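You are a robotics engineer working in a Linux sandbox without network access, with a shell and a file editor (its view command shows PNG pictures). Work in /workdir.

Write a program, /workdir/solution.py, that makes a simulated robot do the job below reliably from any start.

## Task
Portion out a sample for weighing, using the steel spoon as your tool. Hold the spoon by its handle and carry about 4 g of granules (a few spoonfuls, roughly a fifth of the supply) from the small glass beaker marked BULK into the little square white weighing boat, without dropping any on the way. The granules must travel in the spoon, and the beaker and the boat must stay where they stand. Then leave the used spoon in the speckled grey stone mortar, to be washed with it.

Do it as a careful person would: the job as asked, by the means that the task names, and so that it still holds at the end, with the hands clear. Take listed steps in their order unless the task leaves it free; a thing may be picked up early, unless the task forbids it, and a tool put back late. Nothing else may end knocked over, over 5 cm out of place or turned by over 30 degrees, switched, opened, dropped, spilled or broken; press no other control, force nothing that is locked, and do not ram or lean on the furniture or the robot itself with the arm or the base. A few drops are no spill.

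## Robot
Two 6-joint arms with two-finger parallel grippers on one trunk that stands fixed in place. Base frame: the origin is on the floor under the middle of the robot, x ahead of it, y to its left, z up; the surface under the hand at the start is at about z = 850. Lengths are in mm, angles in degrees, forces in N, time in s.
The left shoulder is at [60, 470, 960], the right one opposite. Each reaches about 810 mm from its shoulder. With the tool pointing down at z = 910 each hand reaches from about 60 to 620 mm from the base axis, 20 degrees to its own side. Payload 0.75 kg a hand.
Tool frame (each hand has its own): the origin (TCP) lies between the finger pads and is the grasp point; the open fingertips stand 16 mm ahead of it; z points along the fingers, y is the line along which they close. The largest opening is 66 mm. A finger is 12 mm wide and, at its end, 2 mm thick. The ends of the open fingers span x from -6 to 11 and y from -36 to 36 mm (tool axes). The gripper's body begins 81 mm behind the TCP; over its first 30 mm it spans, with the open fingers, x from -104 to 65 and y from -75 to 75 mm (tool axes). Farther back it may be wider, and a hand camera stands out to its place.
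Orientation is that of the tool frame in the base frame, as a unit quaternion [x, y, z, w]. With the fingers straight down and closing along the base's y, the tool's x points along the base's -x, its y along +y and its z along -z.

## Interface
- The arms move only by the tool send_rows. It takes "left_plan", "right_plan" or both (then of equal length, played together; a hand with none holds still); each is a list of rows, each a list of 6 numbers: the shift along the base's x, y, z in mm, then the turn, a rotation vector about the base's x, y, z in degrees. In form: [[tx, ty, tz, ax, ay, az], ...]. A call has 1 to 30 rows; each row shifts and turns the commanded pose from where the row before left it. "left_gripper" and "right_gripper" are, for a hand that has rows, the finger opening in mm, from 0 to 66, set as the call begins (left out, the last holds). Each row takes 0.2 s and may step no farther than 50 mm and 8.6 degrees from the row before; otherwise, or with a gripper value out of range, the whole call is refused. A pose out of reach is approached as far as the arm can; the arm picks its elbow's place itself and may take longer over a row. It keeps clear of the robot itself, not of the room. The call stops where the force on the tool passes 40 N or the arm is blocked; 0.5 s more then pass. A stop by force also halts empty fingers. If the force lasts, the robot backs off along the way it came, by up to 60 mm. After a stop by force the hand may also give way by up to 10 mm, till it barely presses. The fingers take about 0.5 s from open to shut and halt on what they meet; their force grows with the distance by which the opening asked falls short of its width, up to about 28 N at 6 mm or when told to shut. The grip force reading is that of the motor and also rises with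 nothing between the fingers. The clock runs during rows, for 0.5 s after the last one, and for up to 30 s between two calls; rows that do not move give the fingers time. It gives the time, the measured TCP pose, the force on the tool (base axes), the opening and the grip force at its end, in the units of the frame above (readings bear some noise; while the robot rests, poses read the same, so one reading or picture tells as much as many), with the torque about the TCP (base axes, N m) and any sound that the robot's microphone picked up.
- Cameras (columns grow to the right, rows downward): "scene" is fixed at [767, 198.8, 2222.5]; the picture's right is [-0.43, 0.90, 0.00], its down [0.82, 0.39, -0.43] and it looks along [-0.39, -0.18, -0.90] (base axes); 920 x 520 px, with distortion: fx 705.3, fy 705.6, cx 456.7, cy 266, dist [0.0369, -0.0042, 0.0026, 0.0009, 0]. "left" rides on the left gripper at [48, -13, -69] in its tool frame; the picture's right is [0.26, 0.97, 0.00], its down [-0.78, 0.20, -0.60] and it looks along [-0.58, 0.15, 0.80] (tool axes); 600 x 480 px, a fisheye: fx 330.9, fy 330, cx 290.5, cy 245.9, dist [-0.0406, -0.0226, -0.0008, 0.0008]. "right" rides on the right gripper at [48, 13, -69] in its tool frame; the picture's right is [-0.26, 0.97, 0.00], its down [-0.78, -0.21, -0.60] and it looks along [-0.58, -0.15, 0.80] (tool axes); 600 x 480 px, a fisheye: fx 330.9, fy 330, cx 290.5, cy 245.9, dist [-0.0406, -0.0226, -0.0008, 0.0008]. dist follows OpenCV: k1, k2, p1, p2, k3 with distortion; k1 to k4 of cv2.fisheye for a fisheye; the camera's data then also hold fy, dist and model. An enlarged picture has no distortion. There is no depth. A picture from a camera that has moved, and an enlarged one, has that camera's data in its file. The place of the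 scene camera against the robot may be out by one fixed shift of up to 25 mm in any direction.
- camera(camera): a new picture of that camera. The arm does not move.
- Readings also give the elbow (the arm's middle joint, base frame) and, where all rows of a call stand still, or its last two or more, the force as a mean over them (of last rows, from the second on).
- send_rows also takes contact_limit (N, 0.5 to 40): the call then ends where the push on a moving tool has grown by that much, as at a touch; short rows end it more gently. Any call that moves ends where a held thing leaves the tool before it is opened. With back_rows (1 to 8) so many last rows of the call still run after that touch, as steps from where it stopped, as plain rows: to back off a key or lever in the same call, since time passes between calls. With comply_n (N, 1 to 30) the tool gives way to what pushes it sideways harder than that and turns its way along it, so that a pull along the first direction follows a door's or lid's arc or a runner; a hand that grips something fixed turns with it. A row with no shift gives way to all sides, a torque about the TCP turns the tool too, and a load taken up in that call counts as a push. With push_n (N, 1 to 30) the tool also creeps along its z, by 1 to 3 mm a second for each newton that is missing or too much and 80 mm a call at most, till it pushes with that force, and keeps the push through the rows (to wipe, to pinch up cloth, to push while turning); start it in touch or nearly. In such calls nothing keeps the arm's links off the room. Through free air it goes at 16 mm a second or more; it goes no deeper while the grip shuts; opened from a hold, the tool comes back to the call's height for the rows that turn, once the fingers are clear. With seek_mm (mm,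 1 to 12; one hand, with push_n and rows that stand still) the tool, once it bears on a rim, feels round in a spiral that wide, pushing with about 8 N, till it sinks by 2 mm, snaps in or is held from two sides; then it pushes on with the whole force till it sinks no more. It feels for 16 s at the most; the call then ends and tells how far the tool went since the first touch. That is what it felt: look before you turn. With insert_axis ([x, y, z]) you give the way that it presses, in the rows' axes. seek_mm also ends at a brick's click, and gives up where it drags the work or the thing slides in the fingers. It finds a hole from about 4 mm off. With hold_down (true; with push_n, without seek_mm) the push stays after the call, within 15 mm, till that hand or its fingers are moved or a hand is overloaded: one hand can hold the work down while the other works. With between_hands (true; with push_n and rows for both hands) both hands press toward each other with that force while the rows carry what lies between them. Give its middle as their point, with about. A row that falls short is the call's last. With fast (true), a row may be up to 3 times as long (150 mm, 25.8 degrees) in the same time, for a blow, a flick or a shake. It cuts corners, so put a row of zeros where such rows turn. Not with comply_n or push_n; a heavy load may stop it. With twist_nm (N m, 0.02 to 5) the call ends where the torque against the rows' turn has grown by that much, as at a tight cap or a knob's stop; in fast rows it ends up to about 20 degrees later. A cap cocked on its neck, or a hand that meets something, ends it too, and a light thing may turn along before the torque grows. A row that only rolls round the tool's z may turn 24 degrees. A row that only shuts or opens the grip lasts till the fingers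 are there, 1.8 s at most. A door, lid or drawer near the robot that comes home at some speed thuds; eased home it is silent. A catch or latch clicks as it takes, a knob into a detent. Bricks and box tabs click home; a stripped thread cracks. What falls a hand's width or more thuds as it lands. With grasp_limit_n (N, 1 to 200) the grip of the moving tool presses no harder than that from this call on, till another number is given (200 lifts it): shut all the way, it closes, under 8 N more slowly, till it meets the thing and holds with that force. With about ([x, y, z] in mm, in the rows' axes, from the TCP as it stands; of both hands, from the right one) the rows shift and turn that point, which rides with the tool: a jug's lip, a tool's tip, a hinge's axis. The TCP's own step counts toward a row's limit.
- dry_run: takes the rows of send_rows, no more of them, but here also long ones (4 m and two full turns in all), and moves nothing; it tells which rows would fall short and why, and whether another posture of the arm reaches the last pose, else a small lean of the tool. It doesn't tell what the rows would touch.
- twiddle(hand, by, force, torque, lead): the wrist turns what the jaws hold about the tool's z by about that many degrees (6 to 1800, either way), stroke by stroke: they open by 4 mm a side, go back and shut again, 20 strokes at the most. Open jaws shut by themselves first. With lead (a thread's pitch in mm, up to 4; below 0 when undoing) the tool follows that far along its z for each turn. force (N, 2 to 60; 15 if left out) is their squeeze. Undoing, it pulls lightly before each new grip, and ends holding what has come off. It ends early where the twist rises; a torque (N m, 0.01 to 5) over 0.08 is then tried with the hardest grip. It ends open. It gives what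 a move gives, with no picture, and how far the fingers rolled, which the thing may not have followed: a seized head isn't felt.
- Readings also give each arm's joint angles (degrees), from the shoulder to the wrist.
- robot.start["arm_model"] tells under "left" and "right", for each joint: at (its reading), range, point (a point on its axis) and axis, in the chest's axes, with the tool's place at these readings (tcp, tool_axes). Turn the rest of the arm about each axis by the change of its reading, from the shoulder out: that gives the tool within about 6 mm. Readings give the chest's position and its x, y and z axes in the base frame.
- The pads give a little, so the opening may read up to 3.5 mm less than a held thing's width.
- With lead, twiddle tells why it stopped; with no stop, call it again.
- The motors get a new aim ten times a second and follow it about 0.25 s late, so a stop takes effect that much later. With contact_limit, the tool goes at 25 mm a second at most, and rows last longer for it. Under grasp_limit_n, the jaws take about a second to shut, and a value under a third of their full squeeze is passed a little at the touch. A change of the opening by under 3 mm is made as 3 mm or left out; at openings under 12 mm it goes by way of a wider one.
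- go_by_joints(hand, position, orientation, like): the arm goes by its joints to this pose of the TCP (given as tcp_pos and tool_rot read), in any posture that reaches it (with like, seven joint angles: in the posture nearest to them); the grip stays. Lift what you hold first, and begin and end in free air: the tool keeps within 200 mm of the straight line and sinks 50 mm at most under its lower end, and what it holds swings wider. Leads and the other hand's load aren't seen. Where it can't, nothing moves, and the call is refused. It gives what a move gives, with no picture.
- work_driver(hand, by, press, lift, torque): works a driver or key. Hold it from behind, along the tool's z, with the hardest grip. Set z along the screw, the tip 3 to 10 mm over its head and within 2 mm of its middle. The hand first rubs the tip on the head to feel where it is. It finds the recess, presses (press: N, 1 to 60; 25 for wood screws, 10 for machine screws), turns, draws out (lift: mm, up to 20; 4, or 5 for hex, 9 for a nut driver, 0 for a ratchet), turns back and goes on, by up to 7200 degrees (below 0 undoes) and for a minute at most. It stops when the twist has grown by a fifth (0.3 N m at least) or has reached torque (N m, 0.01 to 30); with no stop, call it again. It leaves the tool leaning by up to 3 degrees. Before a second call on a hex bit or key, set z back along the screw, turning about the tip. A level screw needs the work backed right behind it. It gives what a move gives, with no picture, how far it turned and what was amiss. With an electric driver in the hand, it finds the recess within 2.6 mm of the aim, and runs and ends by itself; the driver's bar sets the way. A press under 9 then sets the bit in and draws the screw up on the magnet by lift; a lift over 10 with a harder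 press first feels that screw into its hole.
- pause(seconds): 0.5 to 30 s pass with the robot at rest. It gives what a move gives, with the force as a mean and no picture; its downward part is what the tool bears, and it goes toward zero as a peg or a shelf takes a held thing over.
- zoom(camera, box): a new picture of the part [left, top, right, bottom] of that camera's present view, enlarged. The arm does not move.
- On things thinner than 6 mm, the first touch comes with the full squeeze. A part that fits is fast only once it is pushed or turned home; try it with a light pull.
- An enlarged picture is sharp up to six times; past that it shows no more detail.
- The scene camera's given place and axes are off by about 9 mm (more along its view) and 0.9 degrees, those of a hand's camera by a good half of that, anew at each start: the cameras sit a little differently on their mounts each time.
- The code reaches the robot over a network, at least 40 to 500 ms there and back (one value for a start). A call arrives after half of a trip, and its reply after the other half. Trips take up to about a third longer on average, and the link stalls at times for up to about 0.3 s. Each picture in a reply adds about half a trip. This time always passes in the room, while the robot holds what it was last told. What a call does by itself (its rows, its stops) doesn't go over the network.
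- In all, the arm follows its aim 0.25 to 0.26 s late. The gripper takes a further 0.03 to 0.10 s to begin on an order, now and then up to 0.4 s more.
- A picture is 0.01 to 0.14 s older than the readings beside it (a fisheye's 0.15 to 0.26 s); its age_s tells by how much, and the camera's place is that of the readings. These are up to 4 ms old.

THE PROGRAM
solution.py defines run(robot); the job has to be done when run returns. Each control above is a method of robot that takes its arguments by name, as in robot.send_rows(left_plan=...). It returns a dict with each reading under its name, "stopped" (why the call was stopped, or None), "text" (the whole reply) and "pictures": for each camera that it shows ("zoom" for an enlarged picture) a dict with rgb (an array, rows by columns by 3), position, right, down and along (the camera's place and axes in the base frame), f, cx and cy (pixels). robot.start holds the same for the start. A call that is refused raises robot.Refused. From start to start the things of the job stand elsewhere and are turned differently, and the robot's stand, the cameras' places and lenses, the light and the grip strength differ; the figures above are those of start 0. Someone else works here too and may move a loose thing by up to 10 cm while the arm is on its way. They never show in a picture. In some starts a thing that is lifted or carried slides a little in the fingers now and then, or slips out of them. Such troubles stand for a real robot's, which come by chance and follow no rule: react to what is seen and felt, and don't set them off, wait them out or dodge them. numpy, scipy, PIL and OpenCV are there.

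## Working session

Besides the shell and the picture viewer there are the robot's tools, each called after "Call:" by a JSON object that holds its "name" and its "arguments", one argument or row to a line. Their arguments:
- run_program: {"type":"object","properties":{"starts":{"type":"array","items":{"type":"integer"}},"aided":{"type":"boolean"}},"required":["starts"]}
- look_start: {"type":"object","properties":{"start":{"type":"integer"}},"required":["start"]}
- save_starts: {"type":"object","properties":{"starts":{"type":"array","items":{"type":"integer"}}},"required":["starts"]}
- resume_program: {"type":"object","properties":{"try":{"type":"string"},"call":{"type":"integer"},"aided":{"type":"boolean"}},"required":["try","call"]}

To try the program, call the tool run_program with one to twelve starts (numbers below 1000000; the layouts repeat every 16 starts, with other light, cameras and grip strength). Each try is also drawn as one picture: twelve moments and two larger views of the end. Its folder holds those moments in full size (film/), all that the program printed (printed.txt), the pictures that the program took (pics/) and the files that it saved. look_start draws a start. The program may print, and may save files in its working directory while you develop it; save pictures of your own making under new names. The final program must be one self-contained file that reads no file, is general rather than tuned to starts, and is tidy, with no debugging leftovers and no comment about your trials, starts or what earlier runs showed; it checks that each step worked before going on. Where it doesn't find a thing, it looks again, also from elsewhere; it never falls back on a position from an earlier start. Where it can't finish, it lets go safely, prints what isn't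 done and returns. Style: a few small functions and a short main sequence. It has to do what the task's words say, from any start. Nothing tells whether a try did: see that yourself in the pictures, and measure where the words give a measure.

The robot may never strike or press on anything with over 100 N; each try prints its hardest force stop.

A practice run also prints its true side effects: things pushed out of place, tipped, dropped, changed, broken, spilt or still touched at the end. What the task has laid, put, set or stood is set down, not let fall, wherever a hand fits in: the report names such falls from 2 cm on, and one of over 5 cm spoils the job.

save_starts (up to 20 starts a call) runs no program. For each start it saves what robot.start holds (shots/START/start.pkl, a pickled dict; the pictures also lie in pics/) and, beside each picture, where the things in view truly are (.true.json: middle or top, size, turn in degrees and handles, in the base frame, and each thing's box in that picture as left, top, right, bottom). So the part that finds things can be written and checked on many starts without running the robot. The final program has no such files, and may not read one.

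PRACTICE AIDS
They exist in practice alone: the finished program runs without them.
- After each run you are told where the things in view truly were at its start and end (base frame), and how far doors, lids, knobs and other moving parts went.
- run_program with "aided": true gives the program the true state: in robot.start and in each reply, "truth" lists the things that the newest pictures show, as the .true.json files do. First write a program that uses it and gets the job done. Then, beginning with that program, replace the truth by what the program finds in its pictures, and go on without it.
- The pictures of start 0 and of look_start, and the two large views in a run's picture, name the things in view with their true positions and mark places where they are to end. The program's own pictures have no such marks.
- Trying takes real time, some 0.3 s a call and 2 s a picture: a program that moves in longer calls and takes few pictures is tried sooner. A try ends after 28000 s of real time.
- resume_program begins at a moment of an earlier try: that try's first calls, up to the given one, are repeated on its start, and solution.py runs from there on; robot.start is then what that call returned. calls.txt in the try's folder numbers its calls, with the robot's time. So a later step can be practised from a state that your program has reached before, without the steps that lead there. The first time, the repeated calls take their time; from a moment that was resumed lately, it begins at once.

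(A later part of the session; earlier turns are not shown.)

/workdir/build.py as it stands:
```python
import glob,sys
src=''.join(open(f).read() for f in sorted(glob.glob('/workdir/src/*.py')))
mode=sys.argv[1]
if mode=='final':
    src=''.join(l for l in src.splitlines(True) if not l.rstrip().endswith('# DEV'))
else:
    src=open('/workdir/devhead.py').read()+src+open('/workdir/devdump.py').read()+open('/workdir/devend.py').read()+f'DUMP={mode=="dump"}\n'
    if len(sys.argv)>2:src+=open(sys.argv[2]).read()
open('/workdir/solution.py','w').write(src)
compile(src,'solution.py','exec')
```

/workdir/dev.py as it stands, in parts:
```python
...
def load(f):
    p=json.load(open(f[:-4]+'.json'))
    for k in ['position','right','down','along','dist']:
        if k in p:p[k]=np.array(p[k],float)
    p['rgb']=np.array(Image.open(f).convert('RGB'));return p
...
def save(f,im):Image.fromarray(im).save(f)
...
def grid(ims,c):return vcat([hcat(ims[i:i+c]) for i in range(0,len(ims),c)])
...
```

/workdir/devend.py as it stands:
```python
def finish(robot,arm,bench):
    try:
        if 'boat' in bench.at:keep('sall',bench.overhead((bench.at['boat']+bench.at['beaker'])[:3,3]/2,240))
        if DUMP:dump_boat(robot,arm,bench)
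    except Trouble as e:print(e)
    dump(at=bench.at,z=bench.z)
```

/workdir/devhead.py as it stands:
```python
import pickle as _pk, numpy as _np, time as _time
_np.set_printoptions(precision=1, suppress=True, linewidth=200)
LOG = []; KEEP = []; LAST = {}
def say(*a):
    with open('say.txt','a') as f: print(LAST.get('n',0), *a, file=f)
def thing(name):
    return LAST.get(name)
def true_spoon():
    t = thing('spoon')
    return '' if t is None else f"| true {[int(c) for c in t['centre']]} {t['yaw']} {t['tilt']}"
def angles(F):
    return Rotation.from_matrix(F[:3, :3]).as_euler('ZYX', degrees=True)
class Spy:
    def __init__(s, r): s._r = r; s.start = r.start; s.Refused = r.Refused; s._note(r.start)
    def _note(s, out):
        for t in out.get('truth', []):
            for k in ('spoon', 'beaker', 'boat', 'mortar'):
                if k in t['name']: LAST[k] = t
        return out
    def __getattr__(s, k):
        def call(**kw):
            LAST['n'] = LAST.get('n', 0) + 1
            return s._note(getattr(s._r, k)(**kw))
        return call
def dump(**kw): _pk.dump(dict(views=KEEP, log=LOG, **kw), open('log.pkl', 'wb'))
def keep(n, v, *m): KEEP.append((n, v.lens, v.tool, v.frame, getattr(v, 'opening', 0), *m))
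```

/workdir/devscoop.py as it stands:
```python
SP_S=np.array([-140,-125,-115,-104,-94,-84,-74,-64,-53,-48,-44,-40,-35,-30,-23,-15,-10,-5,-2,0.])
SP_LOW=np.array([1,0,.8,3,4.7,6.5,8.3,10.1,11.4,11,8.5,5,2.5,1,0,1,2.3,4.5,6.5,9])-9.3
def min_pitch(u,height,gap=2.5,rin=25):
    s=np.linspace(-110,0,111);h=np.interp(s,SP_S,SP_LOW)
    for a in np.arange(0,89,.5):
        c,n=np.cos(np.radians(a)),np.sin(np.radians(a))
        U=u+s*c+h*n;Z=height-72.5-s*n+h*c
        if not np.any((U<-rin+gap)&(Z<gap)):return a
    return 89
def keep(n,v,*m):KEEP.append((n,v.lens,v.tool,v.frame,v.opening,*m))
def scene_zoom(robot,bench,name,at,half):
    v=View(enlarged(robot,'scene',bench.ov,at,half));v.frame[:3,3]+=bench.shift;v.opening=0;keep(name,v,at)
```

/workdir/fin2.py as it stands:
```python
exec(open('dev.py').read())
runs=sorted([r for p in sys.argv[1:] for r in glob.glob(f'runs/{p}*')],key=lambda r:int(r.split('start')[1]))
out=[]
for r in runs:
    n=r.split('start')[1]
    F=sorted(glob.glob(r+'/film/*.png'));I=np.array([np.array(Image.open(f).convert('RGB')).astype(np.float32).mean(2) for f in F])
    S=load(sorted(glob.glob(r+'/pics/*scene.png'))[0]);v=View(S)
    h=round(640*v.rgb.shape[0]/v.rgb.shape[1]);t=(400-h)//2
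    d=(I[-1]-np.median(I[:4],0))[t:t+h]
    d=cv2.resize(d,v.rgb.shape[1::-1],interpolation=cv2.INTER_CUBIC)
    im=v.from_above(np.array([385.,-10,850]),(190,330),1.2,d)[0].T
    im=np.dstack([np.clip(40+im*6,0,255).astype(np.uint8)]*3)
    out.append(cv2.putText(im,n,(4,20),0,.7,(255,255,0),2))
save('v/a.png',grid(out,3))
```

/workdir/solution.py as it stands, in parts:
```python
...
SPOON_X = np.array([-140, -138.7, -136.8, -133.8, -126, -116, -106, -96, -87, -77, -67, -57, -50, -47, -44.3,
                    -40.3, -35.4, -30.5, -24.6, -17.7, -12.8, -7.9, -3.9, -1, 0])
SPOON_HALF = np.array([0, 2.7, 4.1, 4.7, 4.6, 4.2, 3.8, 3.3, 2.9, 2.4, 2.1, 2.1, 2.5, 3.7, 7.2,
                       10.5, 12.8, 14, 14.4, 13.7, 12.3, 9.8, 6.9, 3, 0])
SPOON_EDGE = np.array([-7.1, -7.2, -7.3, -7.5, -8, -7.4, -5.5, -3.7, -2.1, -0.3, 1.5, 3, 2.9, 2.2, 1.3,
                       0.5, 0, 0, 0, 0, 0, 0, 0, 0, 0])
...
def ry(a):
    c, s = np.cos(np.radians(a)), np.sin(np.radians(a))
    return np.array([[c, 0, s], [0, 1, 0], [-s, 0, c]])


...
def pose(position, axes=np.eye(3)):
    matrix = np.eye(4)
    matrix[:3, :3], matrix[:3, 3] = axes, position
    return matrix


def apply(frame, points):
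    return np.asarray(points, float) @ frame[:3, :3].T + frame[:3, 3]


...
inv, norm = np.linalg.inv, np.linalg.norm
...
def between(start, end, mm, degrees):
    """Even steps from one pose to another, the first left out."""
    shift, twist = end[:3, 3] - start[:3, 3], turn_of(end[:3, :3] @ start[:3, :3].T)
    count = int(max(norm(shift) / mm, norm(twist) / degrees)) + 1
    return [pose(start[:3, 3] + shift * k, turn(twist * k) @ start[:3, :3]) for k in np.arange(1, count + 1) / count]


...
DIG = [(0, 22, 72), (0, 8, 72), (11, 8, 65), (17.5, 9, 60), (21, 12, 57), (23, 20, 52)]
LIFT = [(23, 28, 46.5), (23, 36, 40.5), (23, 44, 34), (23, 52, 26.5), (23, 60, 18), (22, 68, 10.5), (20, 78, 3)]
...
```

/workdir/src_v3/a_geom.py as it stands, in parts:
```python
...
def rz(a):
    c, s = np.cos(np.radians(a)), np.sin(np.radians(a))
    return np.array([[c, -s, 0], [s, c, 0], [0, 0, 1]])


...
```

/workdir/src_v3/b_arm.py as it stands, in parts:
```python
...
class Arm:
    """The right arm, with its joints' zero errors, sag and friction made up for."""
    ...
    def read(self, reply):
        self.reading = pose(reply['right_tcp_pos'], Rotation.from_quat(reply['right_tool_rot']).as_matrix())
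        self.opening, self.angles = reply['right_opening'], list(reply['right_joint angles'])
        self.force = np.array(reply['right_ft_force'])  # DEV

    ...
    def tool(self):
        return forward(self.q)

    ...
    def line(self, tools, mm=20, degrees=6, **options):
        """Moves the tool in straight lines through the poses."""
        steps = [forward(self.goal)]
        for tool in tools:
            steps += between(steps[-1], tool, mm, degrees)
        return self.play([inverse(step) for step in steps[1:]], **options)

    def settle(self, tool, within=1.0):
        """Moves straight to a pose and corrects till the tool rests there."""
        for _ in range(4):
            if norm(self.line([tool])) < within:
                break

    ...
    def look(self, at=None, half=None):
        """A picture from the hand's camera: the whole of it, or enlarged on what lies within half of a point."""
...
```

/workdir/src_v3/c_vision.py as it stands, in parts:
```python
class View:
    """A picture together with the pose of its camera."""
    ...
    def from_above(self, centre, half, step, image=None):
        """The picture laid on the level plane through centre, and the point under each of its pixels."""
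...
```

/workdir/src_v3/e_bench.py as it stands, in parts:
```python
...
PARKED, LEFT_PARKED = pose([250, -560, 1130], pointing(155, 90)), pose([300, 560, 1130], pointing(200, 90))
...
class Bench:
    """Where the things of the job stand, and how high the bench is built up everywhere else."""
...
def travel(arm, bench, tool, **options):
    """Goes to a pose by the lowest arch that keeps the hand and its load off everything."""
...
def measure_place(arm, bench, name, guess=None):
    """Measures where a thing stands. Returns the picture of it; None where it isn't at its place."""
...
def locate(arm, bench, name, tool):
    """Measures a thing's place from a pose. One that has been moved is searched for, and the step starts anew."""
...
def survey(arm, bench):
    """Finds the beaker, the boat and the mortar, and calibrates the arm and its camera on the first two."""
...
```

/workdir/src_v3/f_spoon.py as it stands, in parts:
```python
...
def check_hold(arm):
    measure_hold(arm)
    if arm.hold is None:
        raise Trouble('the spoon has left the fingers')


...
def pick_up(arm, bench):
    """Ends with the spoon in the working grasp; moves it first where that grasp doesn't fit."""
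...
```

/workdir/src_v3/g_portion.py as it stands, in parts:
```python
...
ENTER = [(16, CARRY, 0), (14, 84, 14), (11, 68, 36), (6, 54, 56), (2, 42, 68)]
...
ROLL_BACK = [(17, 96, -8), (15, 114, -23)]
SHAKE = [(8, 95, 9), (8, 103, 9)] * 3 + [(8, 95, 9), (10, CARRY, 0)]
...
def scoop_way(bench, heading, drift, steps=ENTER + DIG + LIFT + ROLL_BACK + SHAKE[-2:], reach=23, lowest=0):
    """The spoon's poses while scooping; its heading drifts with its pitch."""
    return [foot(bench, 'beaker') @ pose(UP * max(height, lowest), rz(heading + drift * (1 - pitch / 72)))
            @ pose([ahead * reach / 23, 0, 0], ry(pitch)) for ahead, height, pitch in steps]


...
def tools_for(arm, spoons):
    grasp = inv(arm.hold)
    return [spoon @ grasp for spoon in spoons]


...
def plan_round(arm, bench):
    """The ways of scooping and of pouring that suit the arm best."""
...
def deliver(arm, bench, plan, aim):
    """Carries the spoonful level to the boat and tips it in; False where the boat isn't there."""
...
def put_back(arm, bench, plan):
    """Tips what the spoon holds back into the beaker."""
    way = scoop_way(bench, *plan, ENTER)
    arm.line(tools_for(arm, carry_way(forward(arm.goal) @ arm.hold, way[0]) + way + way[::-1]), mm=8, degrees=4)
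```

View /workdir/v/a.png

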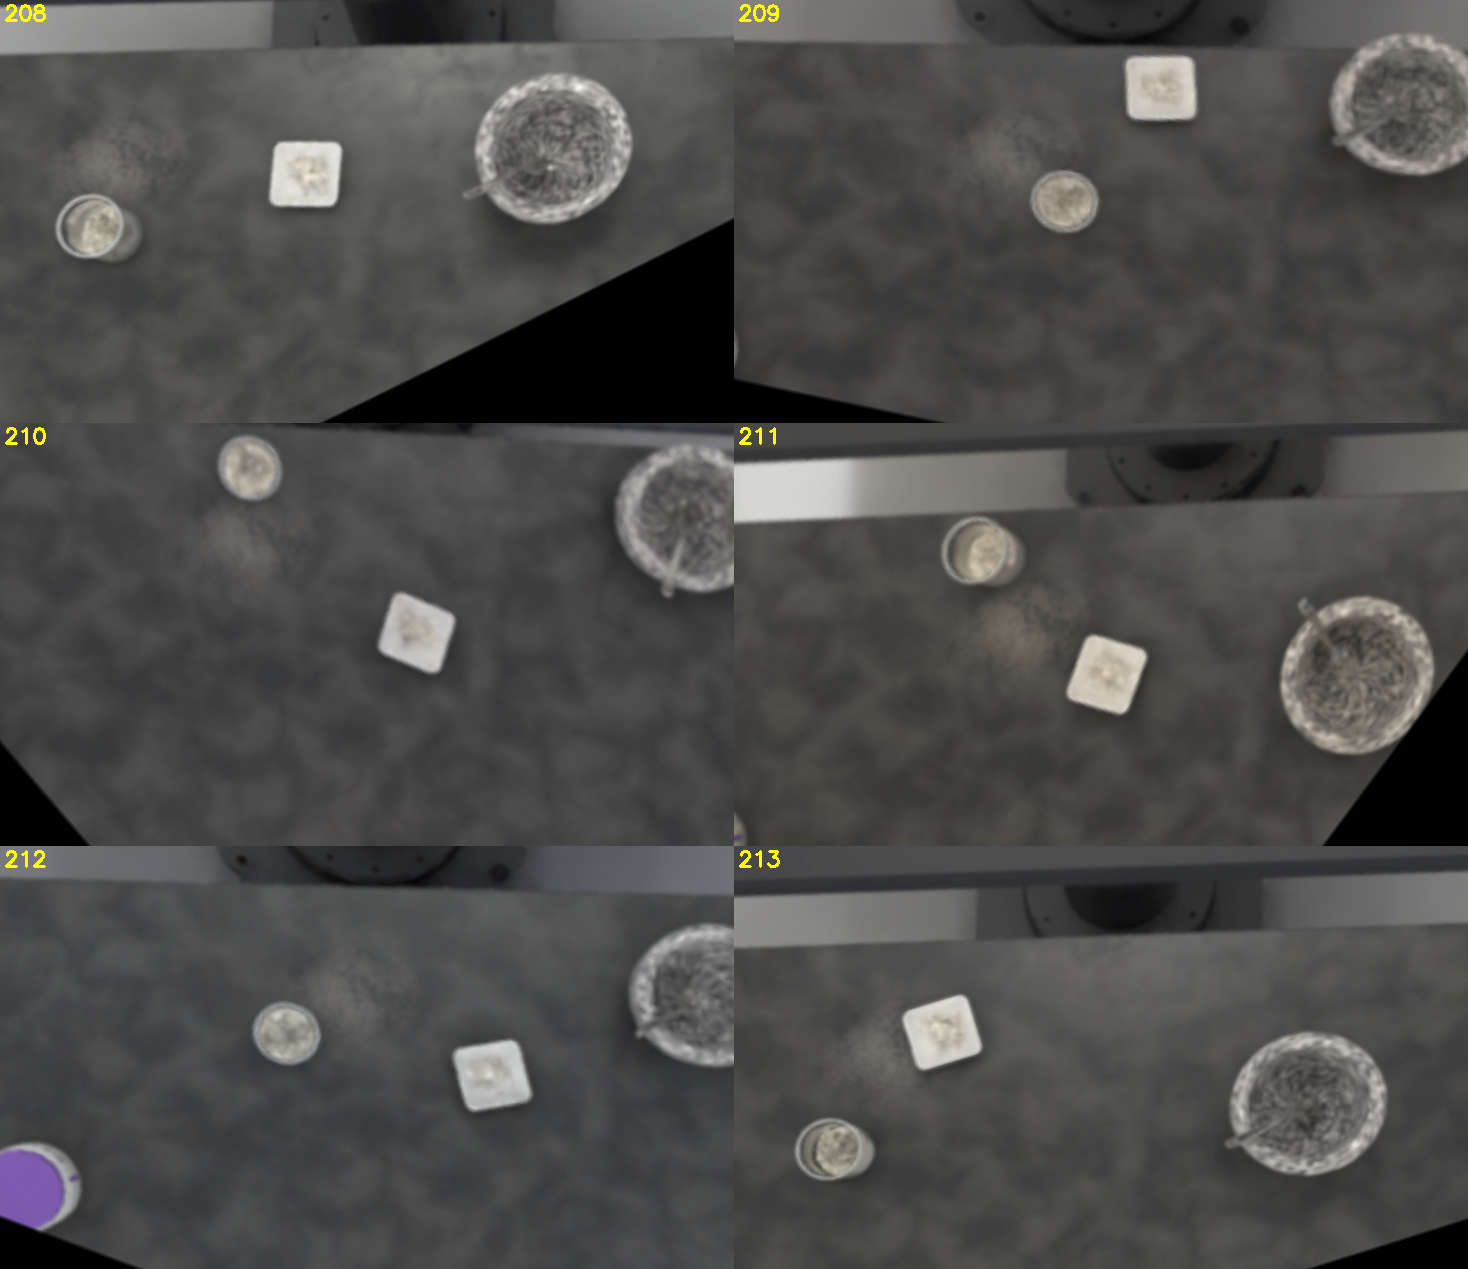

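```bash
cd /workdir && sed -i 's/im=np.dstack(\[np.clip(40+im\*6,0,255).astype(np.uint8)\]\*3)/im=np.ascontiguousarray(np.dstack([np.clip(40+im*6,0,255).astype(np.uint8)]*3))/; s/np.median(I\[:4\],0)/I[0]/' fin2.py && ls -d runs/*start130 runs/*start105 && python fin2.py 073 $(ls -d runs/*start130 | head -1 | cut -d/ -f2) $(ls -d runs/*start105 | head -1 | cut -d/ -f2) && echo ok
```

```text
runs/028_start105
runs/030_start105
runs/031_start105
runs/036_start105
runs/037_start105
runs/038_start105
runs/039_start105
runs/040_start105
runs/041_start105
runs/042_start105
runs/043_start105
runs/044_start105
runs/045_start105
runs/046_start130
runs/047_start130
runs/048_start130
runs/049_start130
runs/050_start130
runs/052_start130
runs/053_start130
runs/054_start130
runs/055_start130
runs/056_start130
runs/057_start130
runs/058_start130
runs/072_start130
ok
```

View /workdir/v/a.png

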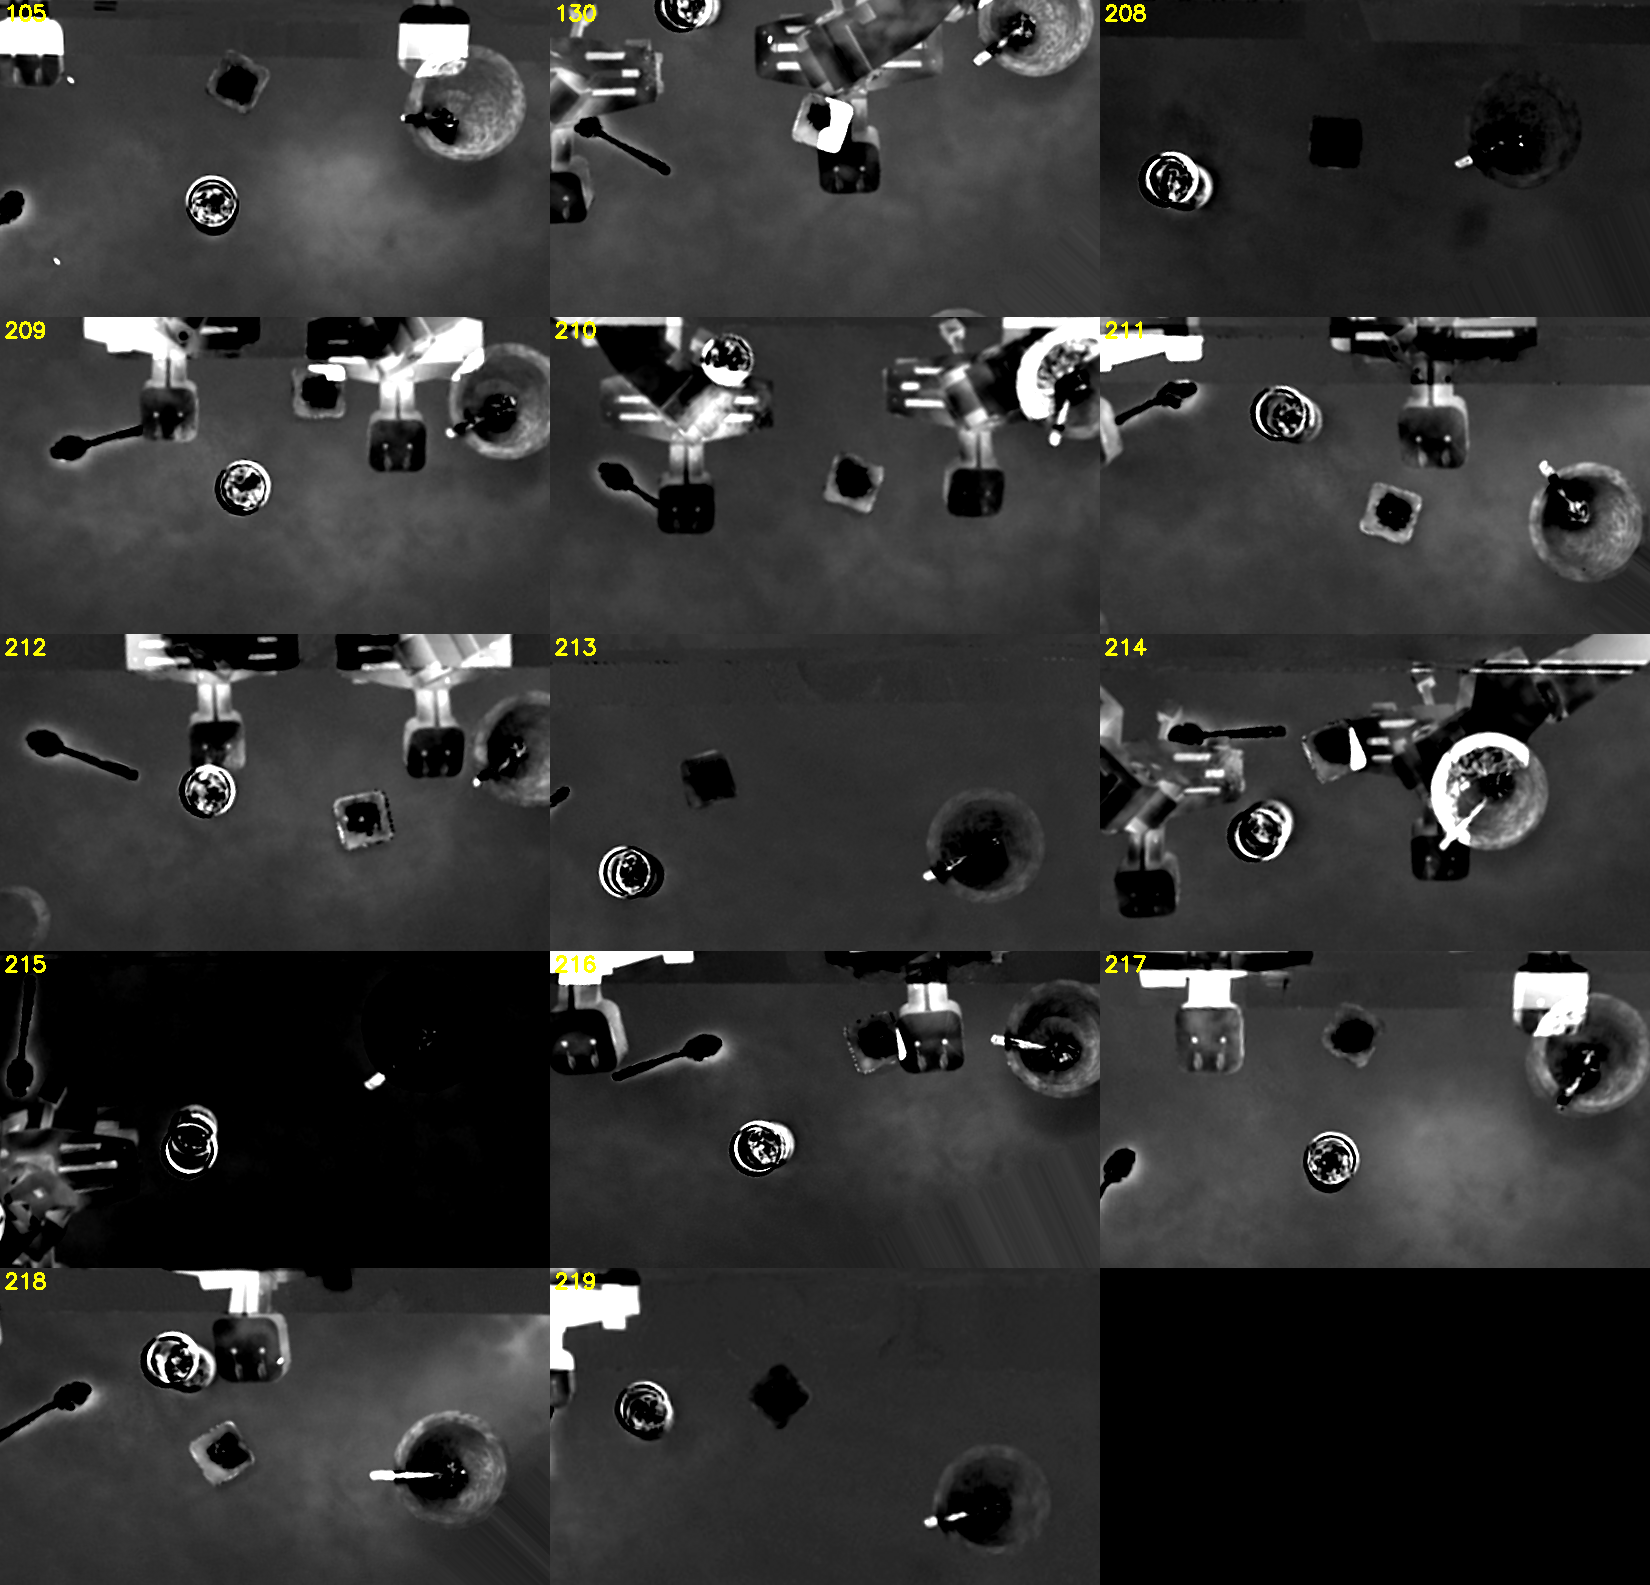

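```bash
cd /workdir && cat > fin3.py <<'E'
exec(open('dev.py').read())
r=glob.glob(f'runs/{sys.argv[1]}*')[0];c=np.array([float(sys.argv[2]),float(sys.argv[3]),850.])
F=sorted(glob.glob(r+'/film/*.png'));S=load(sorted(glob.glob(r+'/pics/*scene.png'))[0]);v=View(S)
h=round(640*v.rgb.shape[0]/v.rgb.shape[1]);t=(400-h)//2;out=[]
for f in F:
    d=cv2.resize(np.array(Image.open(f).convert('RGB'))[t:t+h],v.rgb.shape[1::-1],interpolation=cv2.INTER_CUBIC)
    im=np.ascontiguousarray(v.from_above(c,(110,110),.6,d)[0].transpose(1,0,2))
    out.append(cv2.putText(im,os.path.basename(f),(4,20),0,.6,(255,255,0),1))
save('v/a.png',grid(out,4))
E
python fin3.py 073_start218 320 -20
```

```text
(no output)
```

View /workdir/v/a.png

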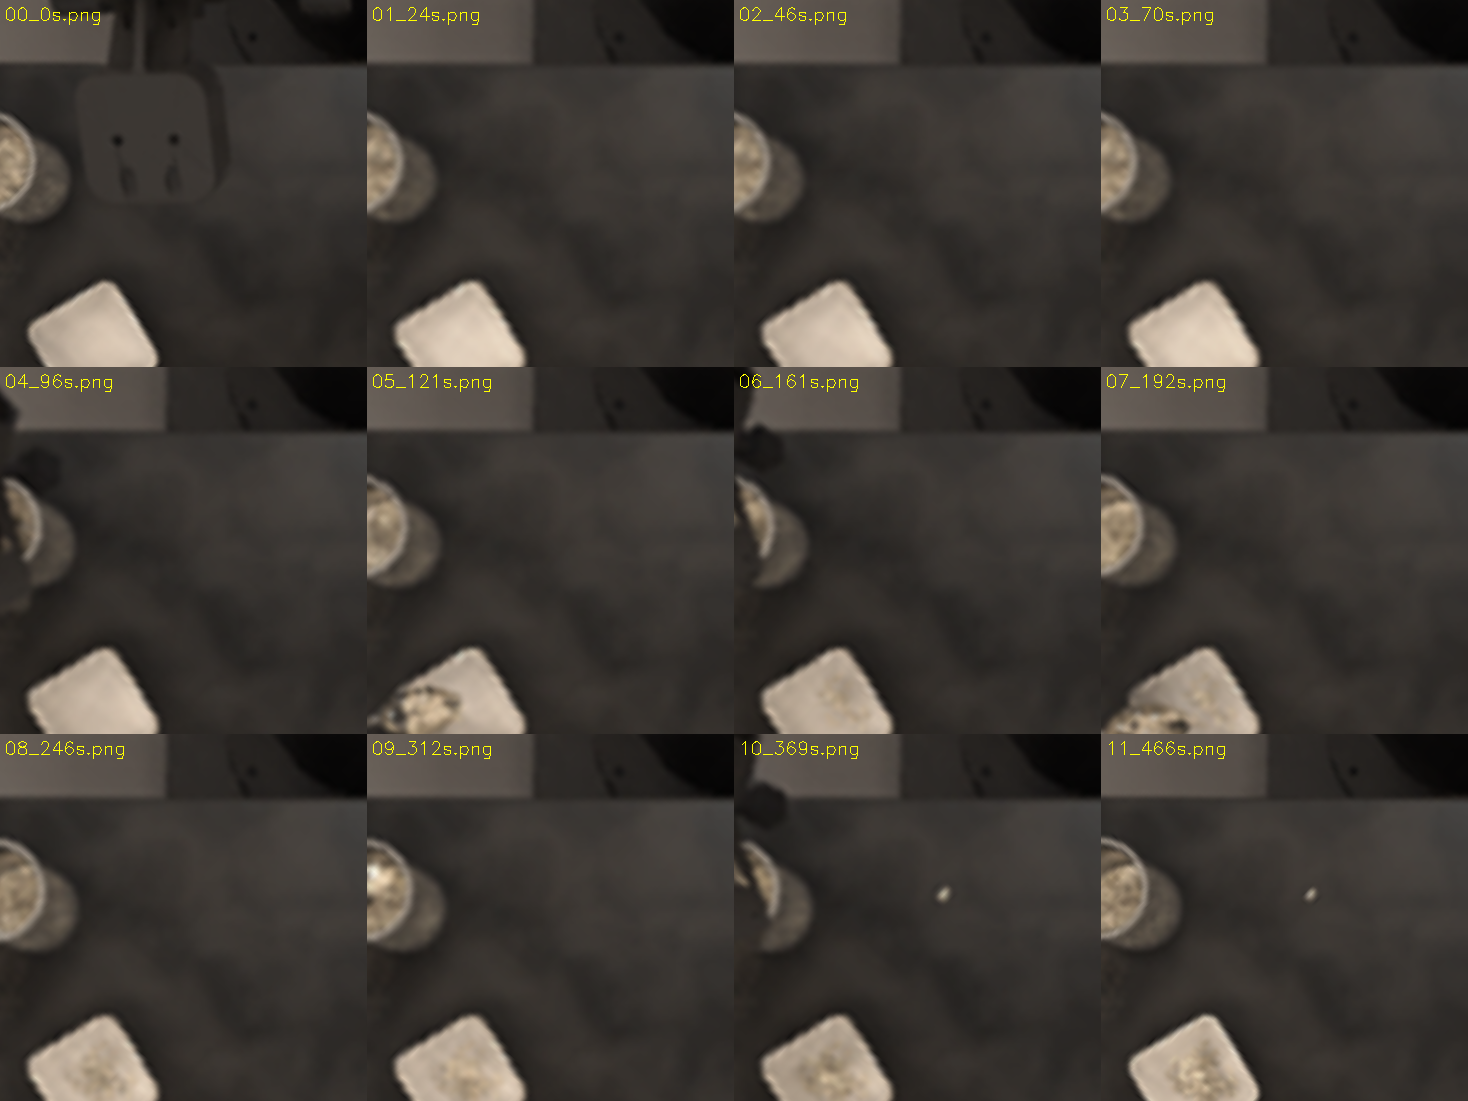

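```bash
cd /workdir && awk '$2>285 && $2<375' runs/073_start218/calls.txt | tr '\n' ';'; echo; ls runs/073_start218/pics/*.png | xargs -n1 basename | tr '\n' ' '; cat runs/073_start218/pics/$(ls runs/073_start218/pics | grep json | tail -20 | head -1)
```

```text
135 285.1 s zoom;136 287.8 s send_rows;137 287.9 s zoom;138 288.4 s zoom;139 295.0 s send_rows;140 295.1 s zoom;141 295.4 s zoom;142 299.9 s send_rows;143 300.7 s send_rows;144 300.9 s zoom;145 303.4 s send_rows;146 305.1 s send_rows;147 306.6 s send_rows;148 308.9 s send_rows;149 311.9 s send_rows;150 314.9 s send_rows;151 321.6 s send_rows;152 321.7 s zoom;153 326.5 s send_rows;154 326.6 s zoom;155 327.3 s zoom;156 330.0 s send_rows;157 331.4 s send_rows;158 338.1 s send_rows;159 340.3 s send_rows;160 343.3 s send_rows;161 348.8 s send_rows;162 350.8 s send_rows;163 351.0 s zoom;164 354.3 s send_rows;165 354.5 s zoom;166 357.2 s send_rows;167 357.4 s zoom;168 357.8 s zoom;169 364.3 s send_rows;170 364.4 s zoom;171 364.7 s zoom;172 369.1 s send_rows;173 370.0 s send_rows;174 370.8 s send_rows;175 371.0 s zoom;176 373.5 s send_rows;
000_left.png 000_right.png 000_scene.png 003_scene.png 007_right.png 010_right.png 012_right.png 015_right.png 018_right.png 020_right.png 023_right.png 025_right.png 028_right.png 029_zoom.png 031_zoom.png 034_zoom.png 036_zoom.png 039_scene.png 041_right.png 042_zoom.png 045_right.png 046_zoom.png 059_zoom.png 061_zoom.png 062_zoom.png 066_zoom.png 077_zoom.png 079_zoom.png 080_zoom.png 091_zoom.png 093_zoom.png 096_zoom.png 097_zoom.png 099_zoom.png 100_zoom.png 104_zoom.png 114_zoom.png 116_zoom.png 117_zoom.png 127_zoom.png 130_zoom.png 132_zoom.png 133_zoom.png 135_zoom.png 136_zoom.png 140_zoom.png 149_zoom.png 151_zoom.png 152_zoom.png 162_zoom.png 164_zoom.png 166_zoom.png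 167_zoom.png 170_zoom.png 171_zoom.png 174_zoom.png 183_zoom.png 185_zoom.png 186_zoom.png 196_zoom.png 198_zoom.png 200_zoom.png 201_zoom.png 203_zoom.png 204_zoom.png 209_zoom.png 218_zoom.png 220_zoom.png 221_zoom.png 230_zoom.png 232_zoom.png 234_zoom.png 235_zoom.png 237_zoom.png 252_zoom.png {"position": [300.9, -45.9, 1017.2], "right": [0.9523, 0.2974, 0.0697], "down": [0.0688, -0.431, 0.8997], "along": [0.2975, -0.8519, -0.4309], "f": 539.1, "cx": 419.3, "cy": 617.6, "age_s": 0.211}
```

```bash
cd /workdir && python - <<'E'
exec(open('dev.py').read())
out=[]
g=np.array([306,-5,851.])
for k in (164,166,170,171,174,183,185,186,196,198,200,203,204,209):
    p=load(f'runs/073_start218/pics/{k:03d}_zoom.png');v=View(p)
    im=cv2.resize(p['rgb'],(330,330),interpolation=cv2.INTER_AREA)
    out.append(cv2.putText(im,str(k),(4,20),0,.6,(255,255,0),1))
save('v/a.png',grid(out,5))
E
```

```text
(no output)
```

View /workdir/v/a.png

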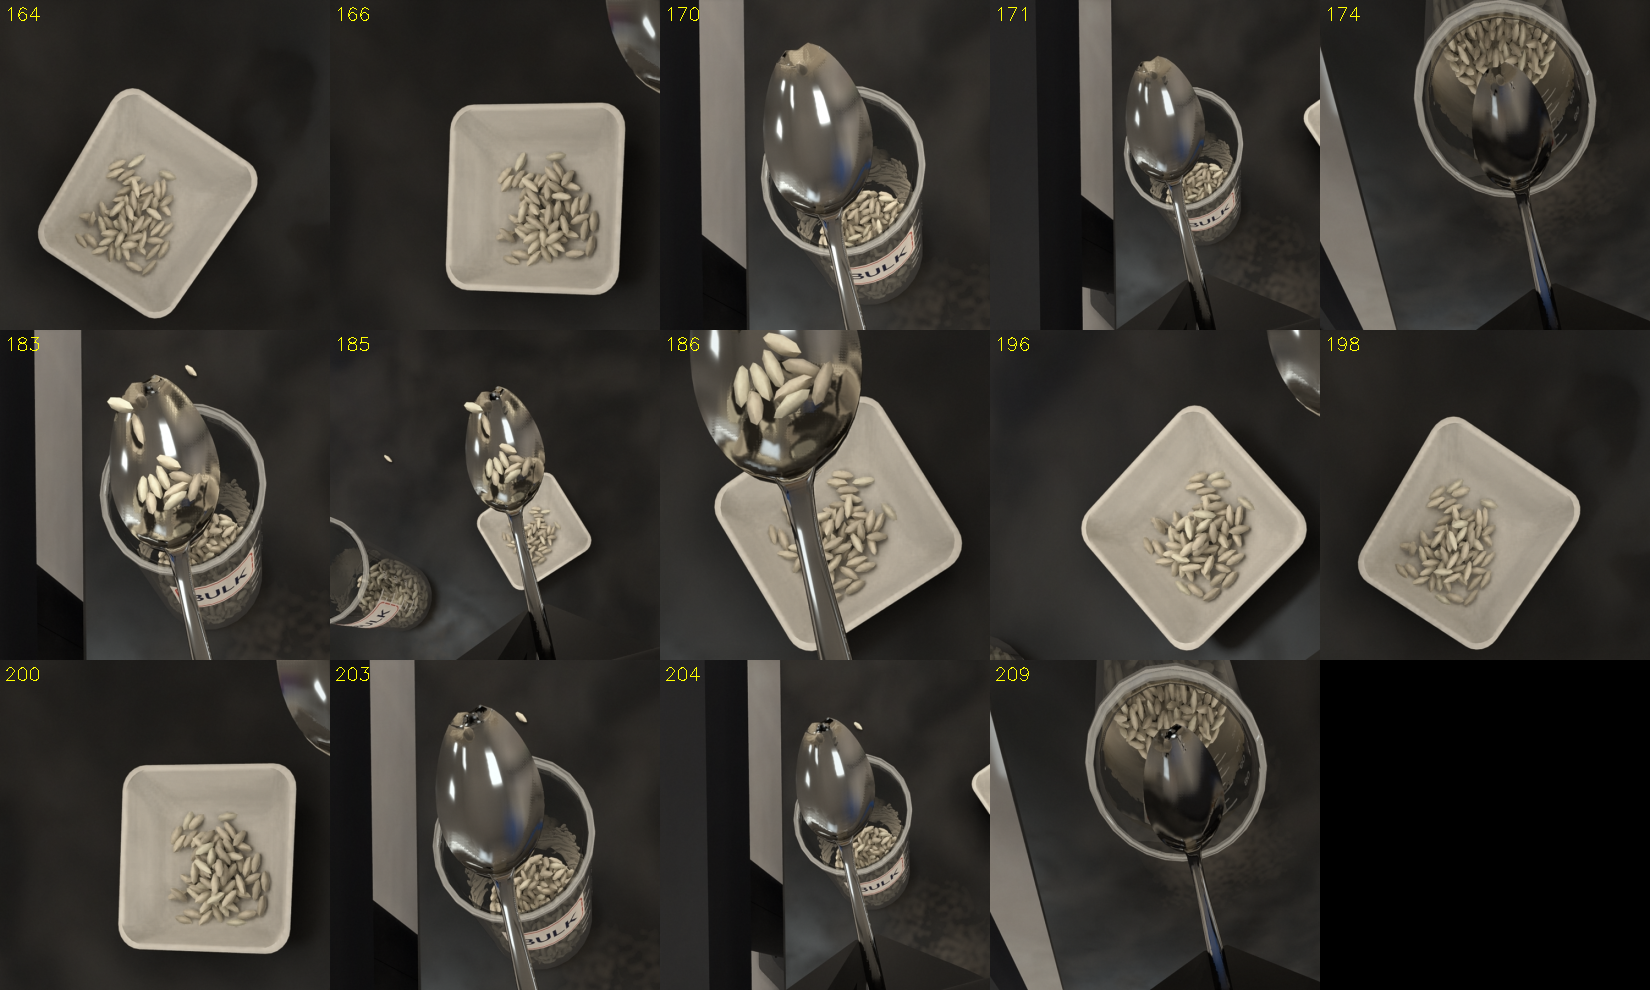

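```bash
cd /workdir && grep -n "LIFT *=" exp*.py inj*.py src_v1/* src_v2/* devscoop.py 2>/dev/null | cut -c1-220; for f in exp12.py exp13.py exp14.py; do echo "## $f"; cat $f; done; cat devhead.py devdump.py | head -80
```

```text
src_v1/g_portion.py:7:LIFT = [(23, 28, 46.5), (23, 36, 40.5), (23, 44, 34), (23, 52, 26.5), (23, 60, 18), (22, 68, 10.5), (20, 78, 3)]
src_v2/g_portion.py:7:LIFT = [(23, 28, 46.5), (23, 36, 40.5), (23, 44, 34), (23, 52, 26.5), (23, 60, 18), (22, 68, 10.5), (20, 78, 3)]
## exp12.py
def run(robot):
    robot=Spy(robot);arm=Arm(robot);bench=Bench(robot)
    try:
        survey(arm,bench);bench.ov=bench.overhead()
        pick_up(arm,bench)
        sc,po=plan_round(arm,bench)
        look_beside(arm,bench,'beaker',sc[0]+sc[1]);measure_hold(arm)
        W=lambda steps:tools_for(arm,scoop_way(bench,*sc,steps))
        def load():v=arm.look();keep('load',arm.close_up(v,apply(v.tool@arm.hold,BOWL),24))
        for k,(back,shake) in enumerate([(-10,0),(-20,0),(-30,0),(-10,3),(-20,3),(-10,6)]):
            u0,low,u1=0,8,22.5
            p0=min_pitch(u0,low)
            travel(arm,bench,W([(0,95,p0)])[0])
            arm.line(W([(u0,42,p0)]),mm=10,rest=2)
            v=arm.look();v=arm.close_up(v,bench.at['beaker'][:3,3],45)
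            F,sh=fit_outline([v],'beaker',bench.at['beaker'],[5,5,.3,.2,.2,5]);moved=rz(-sc[0])@(F-bench.at['beaker'])[:3,3]
            bench.at['beaker'][:3,3]=F[:3,3]
            dig=[(u,h,min_pitch(u,h)) for u,h in [(u0,low),((u0+u1)/2,low),(u1-5,low+1),(u1-2,low+4),(u1,20)]]
            lift=[(u1,h,min_pitch(u1,h)) for h in (28,36,44,52,60,68,76)]+[(18,90,0)]
            if k==0:say(dig,lift)
            arm.line(W(dig),mm=3,degrees=3,touching=True)
            arm.line(W(lift),mm=4,degrees=3,rest=2);load()
            arm.line(W([(14,100-back*1.3,back)]),mm=6,degrees=3)
            if shake:
                T=W([(14+shake*s,100-back*1.3,back) for s in (1,-1,1,-1,1,-1,0)]);arm.line(T,mm=40)
            arm.line(W([(14,100,0)]),mm=6,degrees=3,rest=2);load()
            at=np.array([430+55*(k%2),-250+60*(k//2),bench.z])
            def S(d,h,p):return pose(at+rz(sc[0])@[d,0,h],rz(sc[0])@ry(p))
            arm.line(tools_for(arm,[S(0,100,0)]),mm=10,degrees=3)
            arm.line(tools_for(arm,[S(10,50,10),S(10,30,25),S(-15,30,60),S(-20,30,75)]),mm=4,degrees=3,rest=2)
            arm.line(tools_for(arm,[S(0,100,40)]))
        for k in range(3):
            at=np.array([457,-250+60*k,bench.z])
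            travel(arm,bench,pose(at+[0,0,110],rz(sc[0]))@pose([40,70,0])@inv(arm.hold),rest=2)
        travel(arm,bench,raised(PARKED,0))
        for k in range(6):scene_zoom(robot,bench,'table',np.array([430+55*(k%2),-250+60*(k//2),bench.z]),60)
        scene_zoom(robot,bench,'all',np.array([457,-190,bench.z]),190)
    except Trouble as e: print(e)
    dump(at=bench.at,z=bench.z)
## exp13.py
AIMS=[(0,0,0),(-5,6,0),(-5,-6,0),(5,6,0),(5,-6,0),(0,0,0)]
def run(robot):
    robot=Spy(robot);arm=Arm(robot);bench=Bench(robot)
    try:
        survey(arm,bench);bench.ov=View(robot.start['pictures']['scene']);bench.ov.frame[:3,3]+=bench.shift
        for k in range(4):
            if not sits_well(arm):pick_up(arm,bench)
            sc,po=plan_round(arm,bench)
            scoop(arm,bench,sc,23.5)
            deliver(arm,bench,po,np.array(AIMS[k]))
            for a,s in ((65,50),(65,-50),(25,50)):
                locate(arm,bench,'boat',lambda:beside_boat(arm,bench,po[0],a,s));KEEP[-1]=('count',)+KEEP[-1][1:]
            measure_hold(arm)
        leave_in_mortar(arm,bench)
        travel(arm,bench,PARKED)
        scene_zoom(robot,bench,'smortar',bench.at['mortar'][:3,3],130)
        scene_zoom(robot,bench,'sall',(bench.at['boat']+bench.at['beaker'])[:3,3]/2,240)
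        dump_boat(robot,arm,bench)
    except Trouble as e: print(e)
    dump(at=bench.at,z=bench.z)
## exp14.py
AIMS=[(0,0,0),(-5,6,0),(-5,-6,0),(5,6,0),(5,-6,0),(0,0,0)]
def run(robot):
    robot=Spy(robot);arm=Arm(robot);bench=Bench(robot)
    try:
        survey(arm,bench);bench.ov=View(robot.start['pictures']['scene']);bench.ov.frame[:3,3]+=bench.shift
        boat_views(arm,bench)
        for k in range(4):
            if not sits_well(arm):pick_up(arm,bench)
            sc,po=plan_round(arm,bench)
            scoop(arm,bench,sc,23)
            deliver(arm,bench,po,np.array(AIMS[k]))
            boat_views(arm,bench)
            measure_hold(arm)
        leave_in_mortar(arm,bench)
        travel(arm,bench,PARKED)
        scene_zoom(robot,bench,'smortar',bench.at['mortar'][:3,3],130)
        scene_zoom(robot,bench,'sall',(bench.at['boat']+bench.at['beaker'])[:3,3]/2,240)
        dump_boat(robot,arm,bench)
    except Trouble as e: print(e)
    dump(at=bench.at,z=bench.z)
import pickle as _pk, numpy as _np, time as _time
_np.set_printoptions(precision=1, suppress=True, linewidth=200)
LOG = []; KEEP = []; LAST = {}
def say(*a):
    with open('say.txt','a') as f: print(LAST.get('n',0), *a, file=f)
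def thing(name):
    return LAST.get(name)
def true_spoon():
    t = thing('spoon')
    return '' if t is None else f"| true {[int(c) for c in t['centre']]} {t['yaw']} {t['tilt']}"
def angles(F):
    return Rotation.from_matrix(F[:3, :3]).as_euler('ZYX', degrees=True)
class Spy:
    def __init__(s, r): s._r = r; s.start = r.start; s.Refused = r.Refused; s._note(r.start)
    def _note(s, out):
        for t in out.get('truth', []):
            for k in ('spoon', 'beaker', 'boat', 'mortar'):
                if k in t['name']: LAST[k] = t
        return out
    def __getattr__(s, k):
        def call(**kw):
            LAST['n'] = LAST.get('n', 0) + 1
            return s._note(getattr(s._r, k)(**kw))
        return call
def dump(**kw): _pk.dump(dict(views=KEEP, log=LOG, **kw), open('log.pkl', 'wb'))
def keep(n, v, *m): KEEP.append((n, v.lens, v.tool, v.frame, getattr(v, 'opening', 0), *m))
def scene_zoom(robot,bench,name,at,half):
    v=enlarged(robot,'scene',bench.ov,at,half);v.frame[:3,3]+=bench.shift;keep(name,v,at)
def dump_boat(robot,arm,bench):
    B=bench.at['boat'];best=[]
    for h in (0,90,180,270):
      for p in (40,50,60,75):
        g=B@pose([0,0,4],pointing(h,p));F=B@pose([0,0,0],rz(h));hold=inv(g)@F
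        s=slack([g,raised(g,90)]);r=bench.room([g],HAND_POINTS)
        if s>0 and r>0:best.append((min(s,r,10)+p/100,g,F,hold))
    _,g,F,hold=max(best,key=lambda b:b[0])
    travel(arm,bench,raised(g,50),grip=66);arm.settle(raised(g,22));arm.line([g],mm=4,touching=True)
    arm.grip(52,5);arm.line([raised(g,110)],mm=8)
    spots=[np.array([x,y,bench.z]) for x in (330,360,390,420) for y in range(-480,-100,30)]
    free=lambda s:max(m for m in range(0,125,10) if m==0 or bench.height(s[None],margin=m)[0]==bench.z)
    at=max(spots,key=lambda s:free(s)-abs(s[1]+330)/30);best=[]
    for h in range(0,360,10):
        for p,r in ((100,0),(50,100),(50,-100),(75,90),(75,-90)):
            W=[pose(at+[0,330*(min(max(k,.2),.8)-.5),80],rz(h)@ry(p*k)@rx(r*k)) for k in (0,.2,.3,.45,.6,.8,1)];W[0]=raised(W[0],50)
            T=[w@inv(hold) for w in W];C=[s@inv(hold) for s in between(raised(F,110),W[0],20,8)]
            best.append((min(slack(T),slack(C+T[:1]),bench.room(T,HAND_POINTS),12)-abs(h-azimuth(F[:3,0])%360)/100,T,C))
    s,T,C=max(best,key=lambda b:b[0]);say('dump merit',s,at,free(at))
    arm.line(C,mm=12,degrees=4);arm.line(T,mm=3,degrees=2,rest=3)
    arm.line([pose([0,0,d])@T[-1] for d in (15,-10,15,-10,30)],mm=40)
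    arm.line([raised(T[0],10)]+C[::-1]+[raised(g,20)]);arm.line([raised(g,2)],mm=4,touching=True);arm.grip(66);arm.line([raised(g,110)])
    tools=nearest(arm,viewpoints(bench,arm,at,300,rays=[(-.25,-.1,.95)],pitches=(65,80)))
    for t in (tools[0],tools[3]):
        travel(arm,bench,t,rest=2);keep('table',arm.look(at,95),at)
    keep('tablewide',arm.look(),at)
```

```bash
cd /workdir && cp solution.py final_v3.py && cat > t21.py <<'E'
exec(open('dev.py').read())
xs=np.arange(-100,0,.5)
def body():
    P=[]
    for x in xs:
        w=np.interp(x,SPOON_X,SPOON_HALF);e=np.interp(x,SPOON_X,SPOON_EDGE)
        d=np.interp(x,(-100,-50,-46,-40,-34,-23,-12,-5,0),(2,2,2.5,5,7.2,9.3,7.6,4.8,.5))
        for s in np.linspace(-1,1,9):P.append([x,w*s,e-d*np.sqrt(max(1-s*s,0.02))])
    return np.array(P)
B=body()
def clear(steps,reach=23):
    W=[pose([a*reach/23,0,h],ry(p)) for a,h,p in steps];out=[]
    for a,b in zip(W,W[1:]):
        m=99
        for S in between(a,b,1,1):
            P=apply(S,B);P=P[P[:,0]<0];r=norm(P[:,:2],axis=1)
            m=min(m,np.hypot(np.maximum(np.maximum(24.5-r,r-27.8),0),np.maximum(P[:,2]-72.8,0)).min())
        out.append(round(m,1))
    return out
print(clear(DIG),clear(DIG[-1:]+LIFT))
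for L in ([(23,52,26.5),(22.5,60,19),(16,66,19),(14,72,14),(12,82,5)],[(23,52,26.5),(23,60,18),(17,67,17),(15,73,12),(13,82,3)],[(23,52,26.5),(23,60,18),(19,64,18),(15,69,17),(14,75,11),(14,84,3)]):
    print(L,clear(L),clear(L,21))
E
python t21.py; cat when.py
```

```text
[np.float64(2.3), np.float64(2.4), np.float64(2.3), np.float64(2.4), np.float64(3.0)] [np.float64(3.4), np.float64(3.2), np.float64(3.4), np.float64(3.4), np.float64(2.9), np.float64(2.9), np.float64(2.9)]
[(23, 52, 26.5), (22.5, 60, 19), (16, 66, 19), (14, 72, 14), (12, 82, 5)] [np.float64(3.4), np.float64(2.2), np.float64(2.2), np.float64(2.8)] [np.float64(2.0), np.float64(1.2), np.float64(1.3), np.float64(2.0)]
[(23, 52, 26.5), (23, 60, 18), (17, 67, 17), (15, 73, 12), (13, 82, 3)] [np.float64(2.9), np.float64(2.5), np.float64(2.5), np.float64(3.0)] [np.float64(1.7), np.float64(1.4), np.float64(1.5), np.float64(2.3)]
[(23, 52, 26.5), (23, 60, 18), (19, 64, 18), (15, 69, 17), (14, 75, 11), (14, 84, 3)] [np.float64(2.9), np.float64(2.6), np.float64(2.4), np.float64(2.7), np.float64(3.7)] [np.float64(1.7), np.float64(1.3), np.float64(1.3), np.float64(1.8), np.float64(3.0)]
exec(open('dev.py').read())
r=sys.argv[1];p=np.array([*map(float,sys.argv[2:4]),851.]);ims=[]
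for f in sorted(glob.glob(f'runs/{r}/pics/*.png')):
    v=View(load(f))
    if v.sees(p[None])[0] and (p-v.frame[:3,3])@v.frame[:3,2]>0:
        im=cv2.resize(v.from_above(p,25,.4,v.rgb)[0],(120,120));cv2.putText(im,os.path.basename(f)[:-4],(1,115),0,.4,(255,255,0));ims.append(im)
save('v/a.png',grid(ims,12))
```

```bash
cd /workdir && cat > exp15.py <<'E'
LIFTS={'A':(LIFT[:6],LIFT[6:]),'B':(LIFT[:5]+[(19,64.5,18),(15,69.5,17.5)],[(14,76,11),(14,85,2)])}
def scoop2(arm,bench,plan,reach,var):
    def way(steps):return tools_for(arm,scoop_way(bench,*plan,steps,reach,8))
    def snap(n):keep(n+var,arm.look(apply(arm.tool@arm.hold,[-14,0,0]),34),arm.hold)
    locate(arm,bench,'beaker',way(ENTER)[0]);before=bench.at['beaker'];KEEP.pop()
    arm.line(way(ENTER),mm=8,degrees=5);arm.settle(way(ENTER)[-1])
    measure_place(arm,bench,'beaker');KEEP.pop()
    a,b=LIFTS[var]
    for steps in (DIG[:2],DIG[2:4],DIG[4:],a[:3],a[3:]):arm.line(way(steps),mm=4,degrees=3)
    snap('rim')
    arm.line(way(b),mm=4,degrees=3)
    for steps in (ROLL_BACK,SHAKE):arm.line(way(steps),mm=6,degrees=3,rest=2)
    measure_place(arm,bench,'beaker');KEEP[-1]=('after'+var,)+KEEP[-1][1:5]+(arm.hold,)
    return (rz(-plan[0])@(bench.at['beaker']-before)[:3,3])[0]
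def run(robot):
    robot=Spy(robot);arm=Arm(robot);bench=Bench(robot)
    try:
        survey(arm,bench);pick_up(arm,bench);reach,pushed=22,1.2
        for k in range(16):
            if k%4==0:
                check_hold(arm);KEEP.pop();sc,po=plan_round(arm,bench)
            reach=np.clip(reach+np.clip(.5*(1.4-pushed),-1.5,1),20.5,24.5)
            pushed=scoop2(arm,bench,sc,reach,'AB'[(k+k//4)%2]);say('pushed',round(pushed,1),'AB'[(k+k//4)%2],round(reach,1))
            if k in (0,1,4,7,10):deliver(arm,bench,po,np.array([0,0,k/4]))
            else:put_back(arm,bench,sc)
        travel(arm,bench,PARKED)
    except Trouble as e:print(e)
    finish(robot,arm,bench)
E
python build.py dev exp15.py
```

```text
(no output)
```

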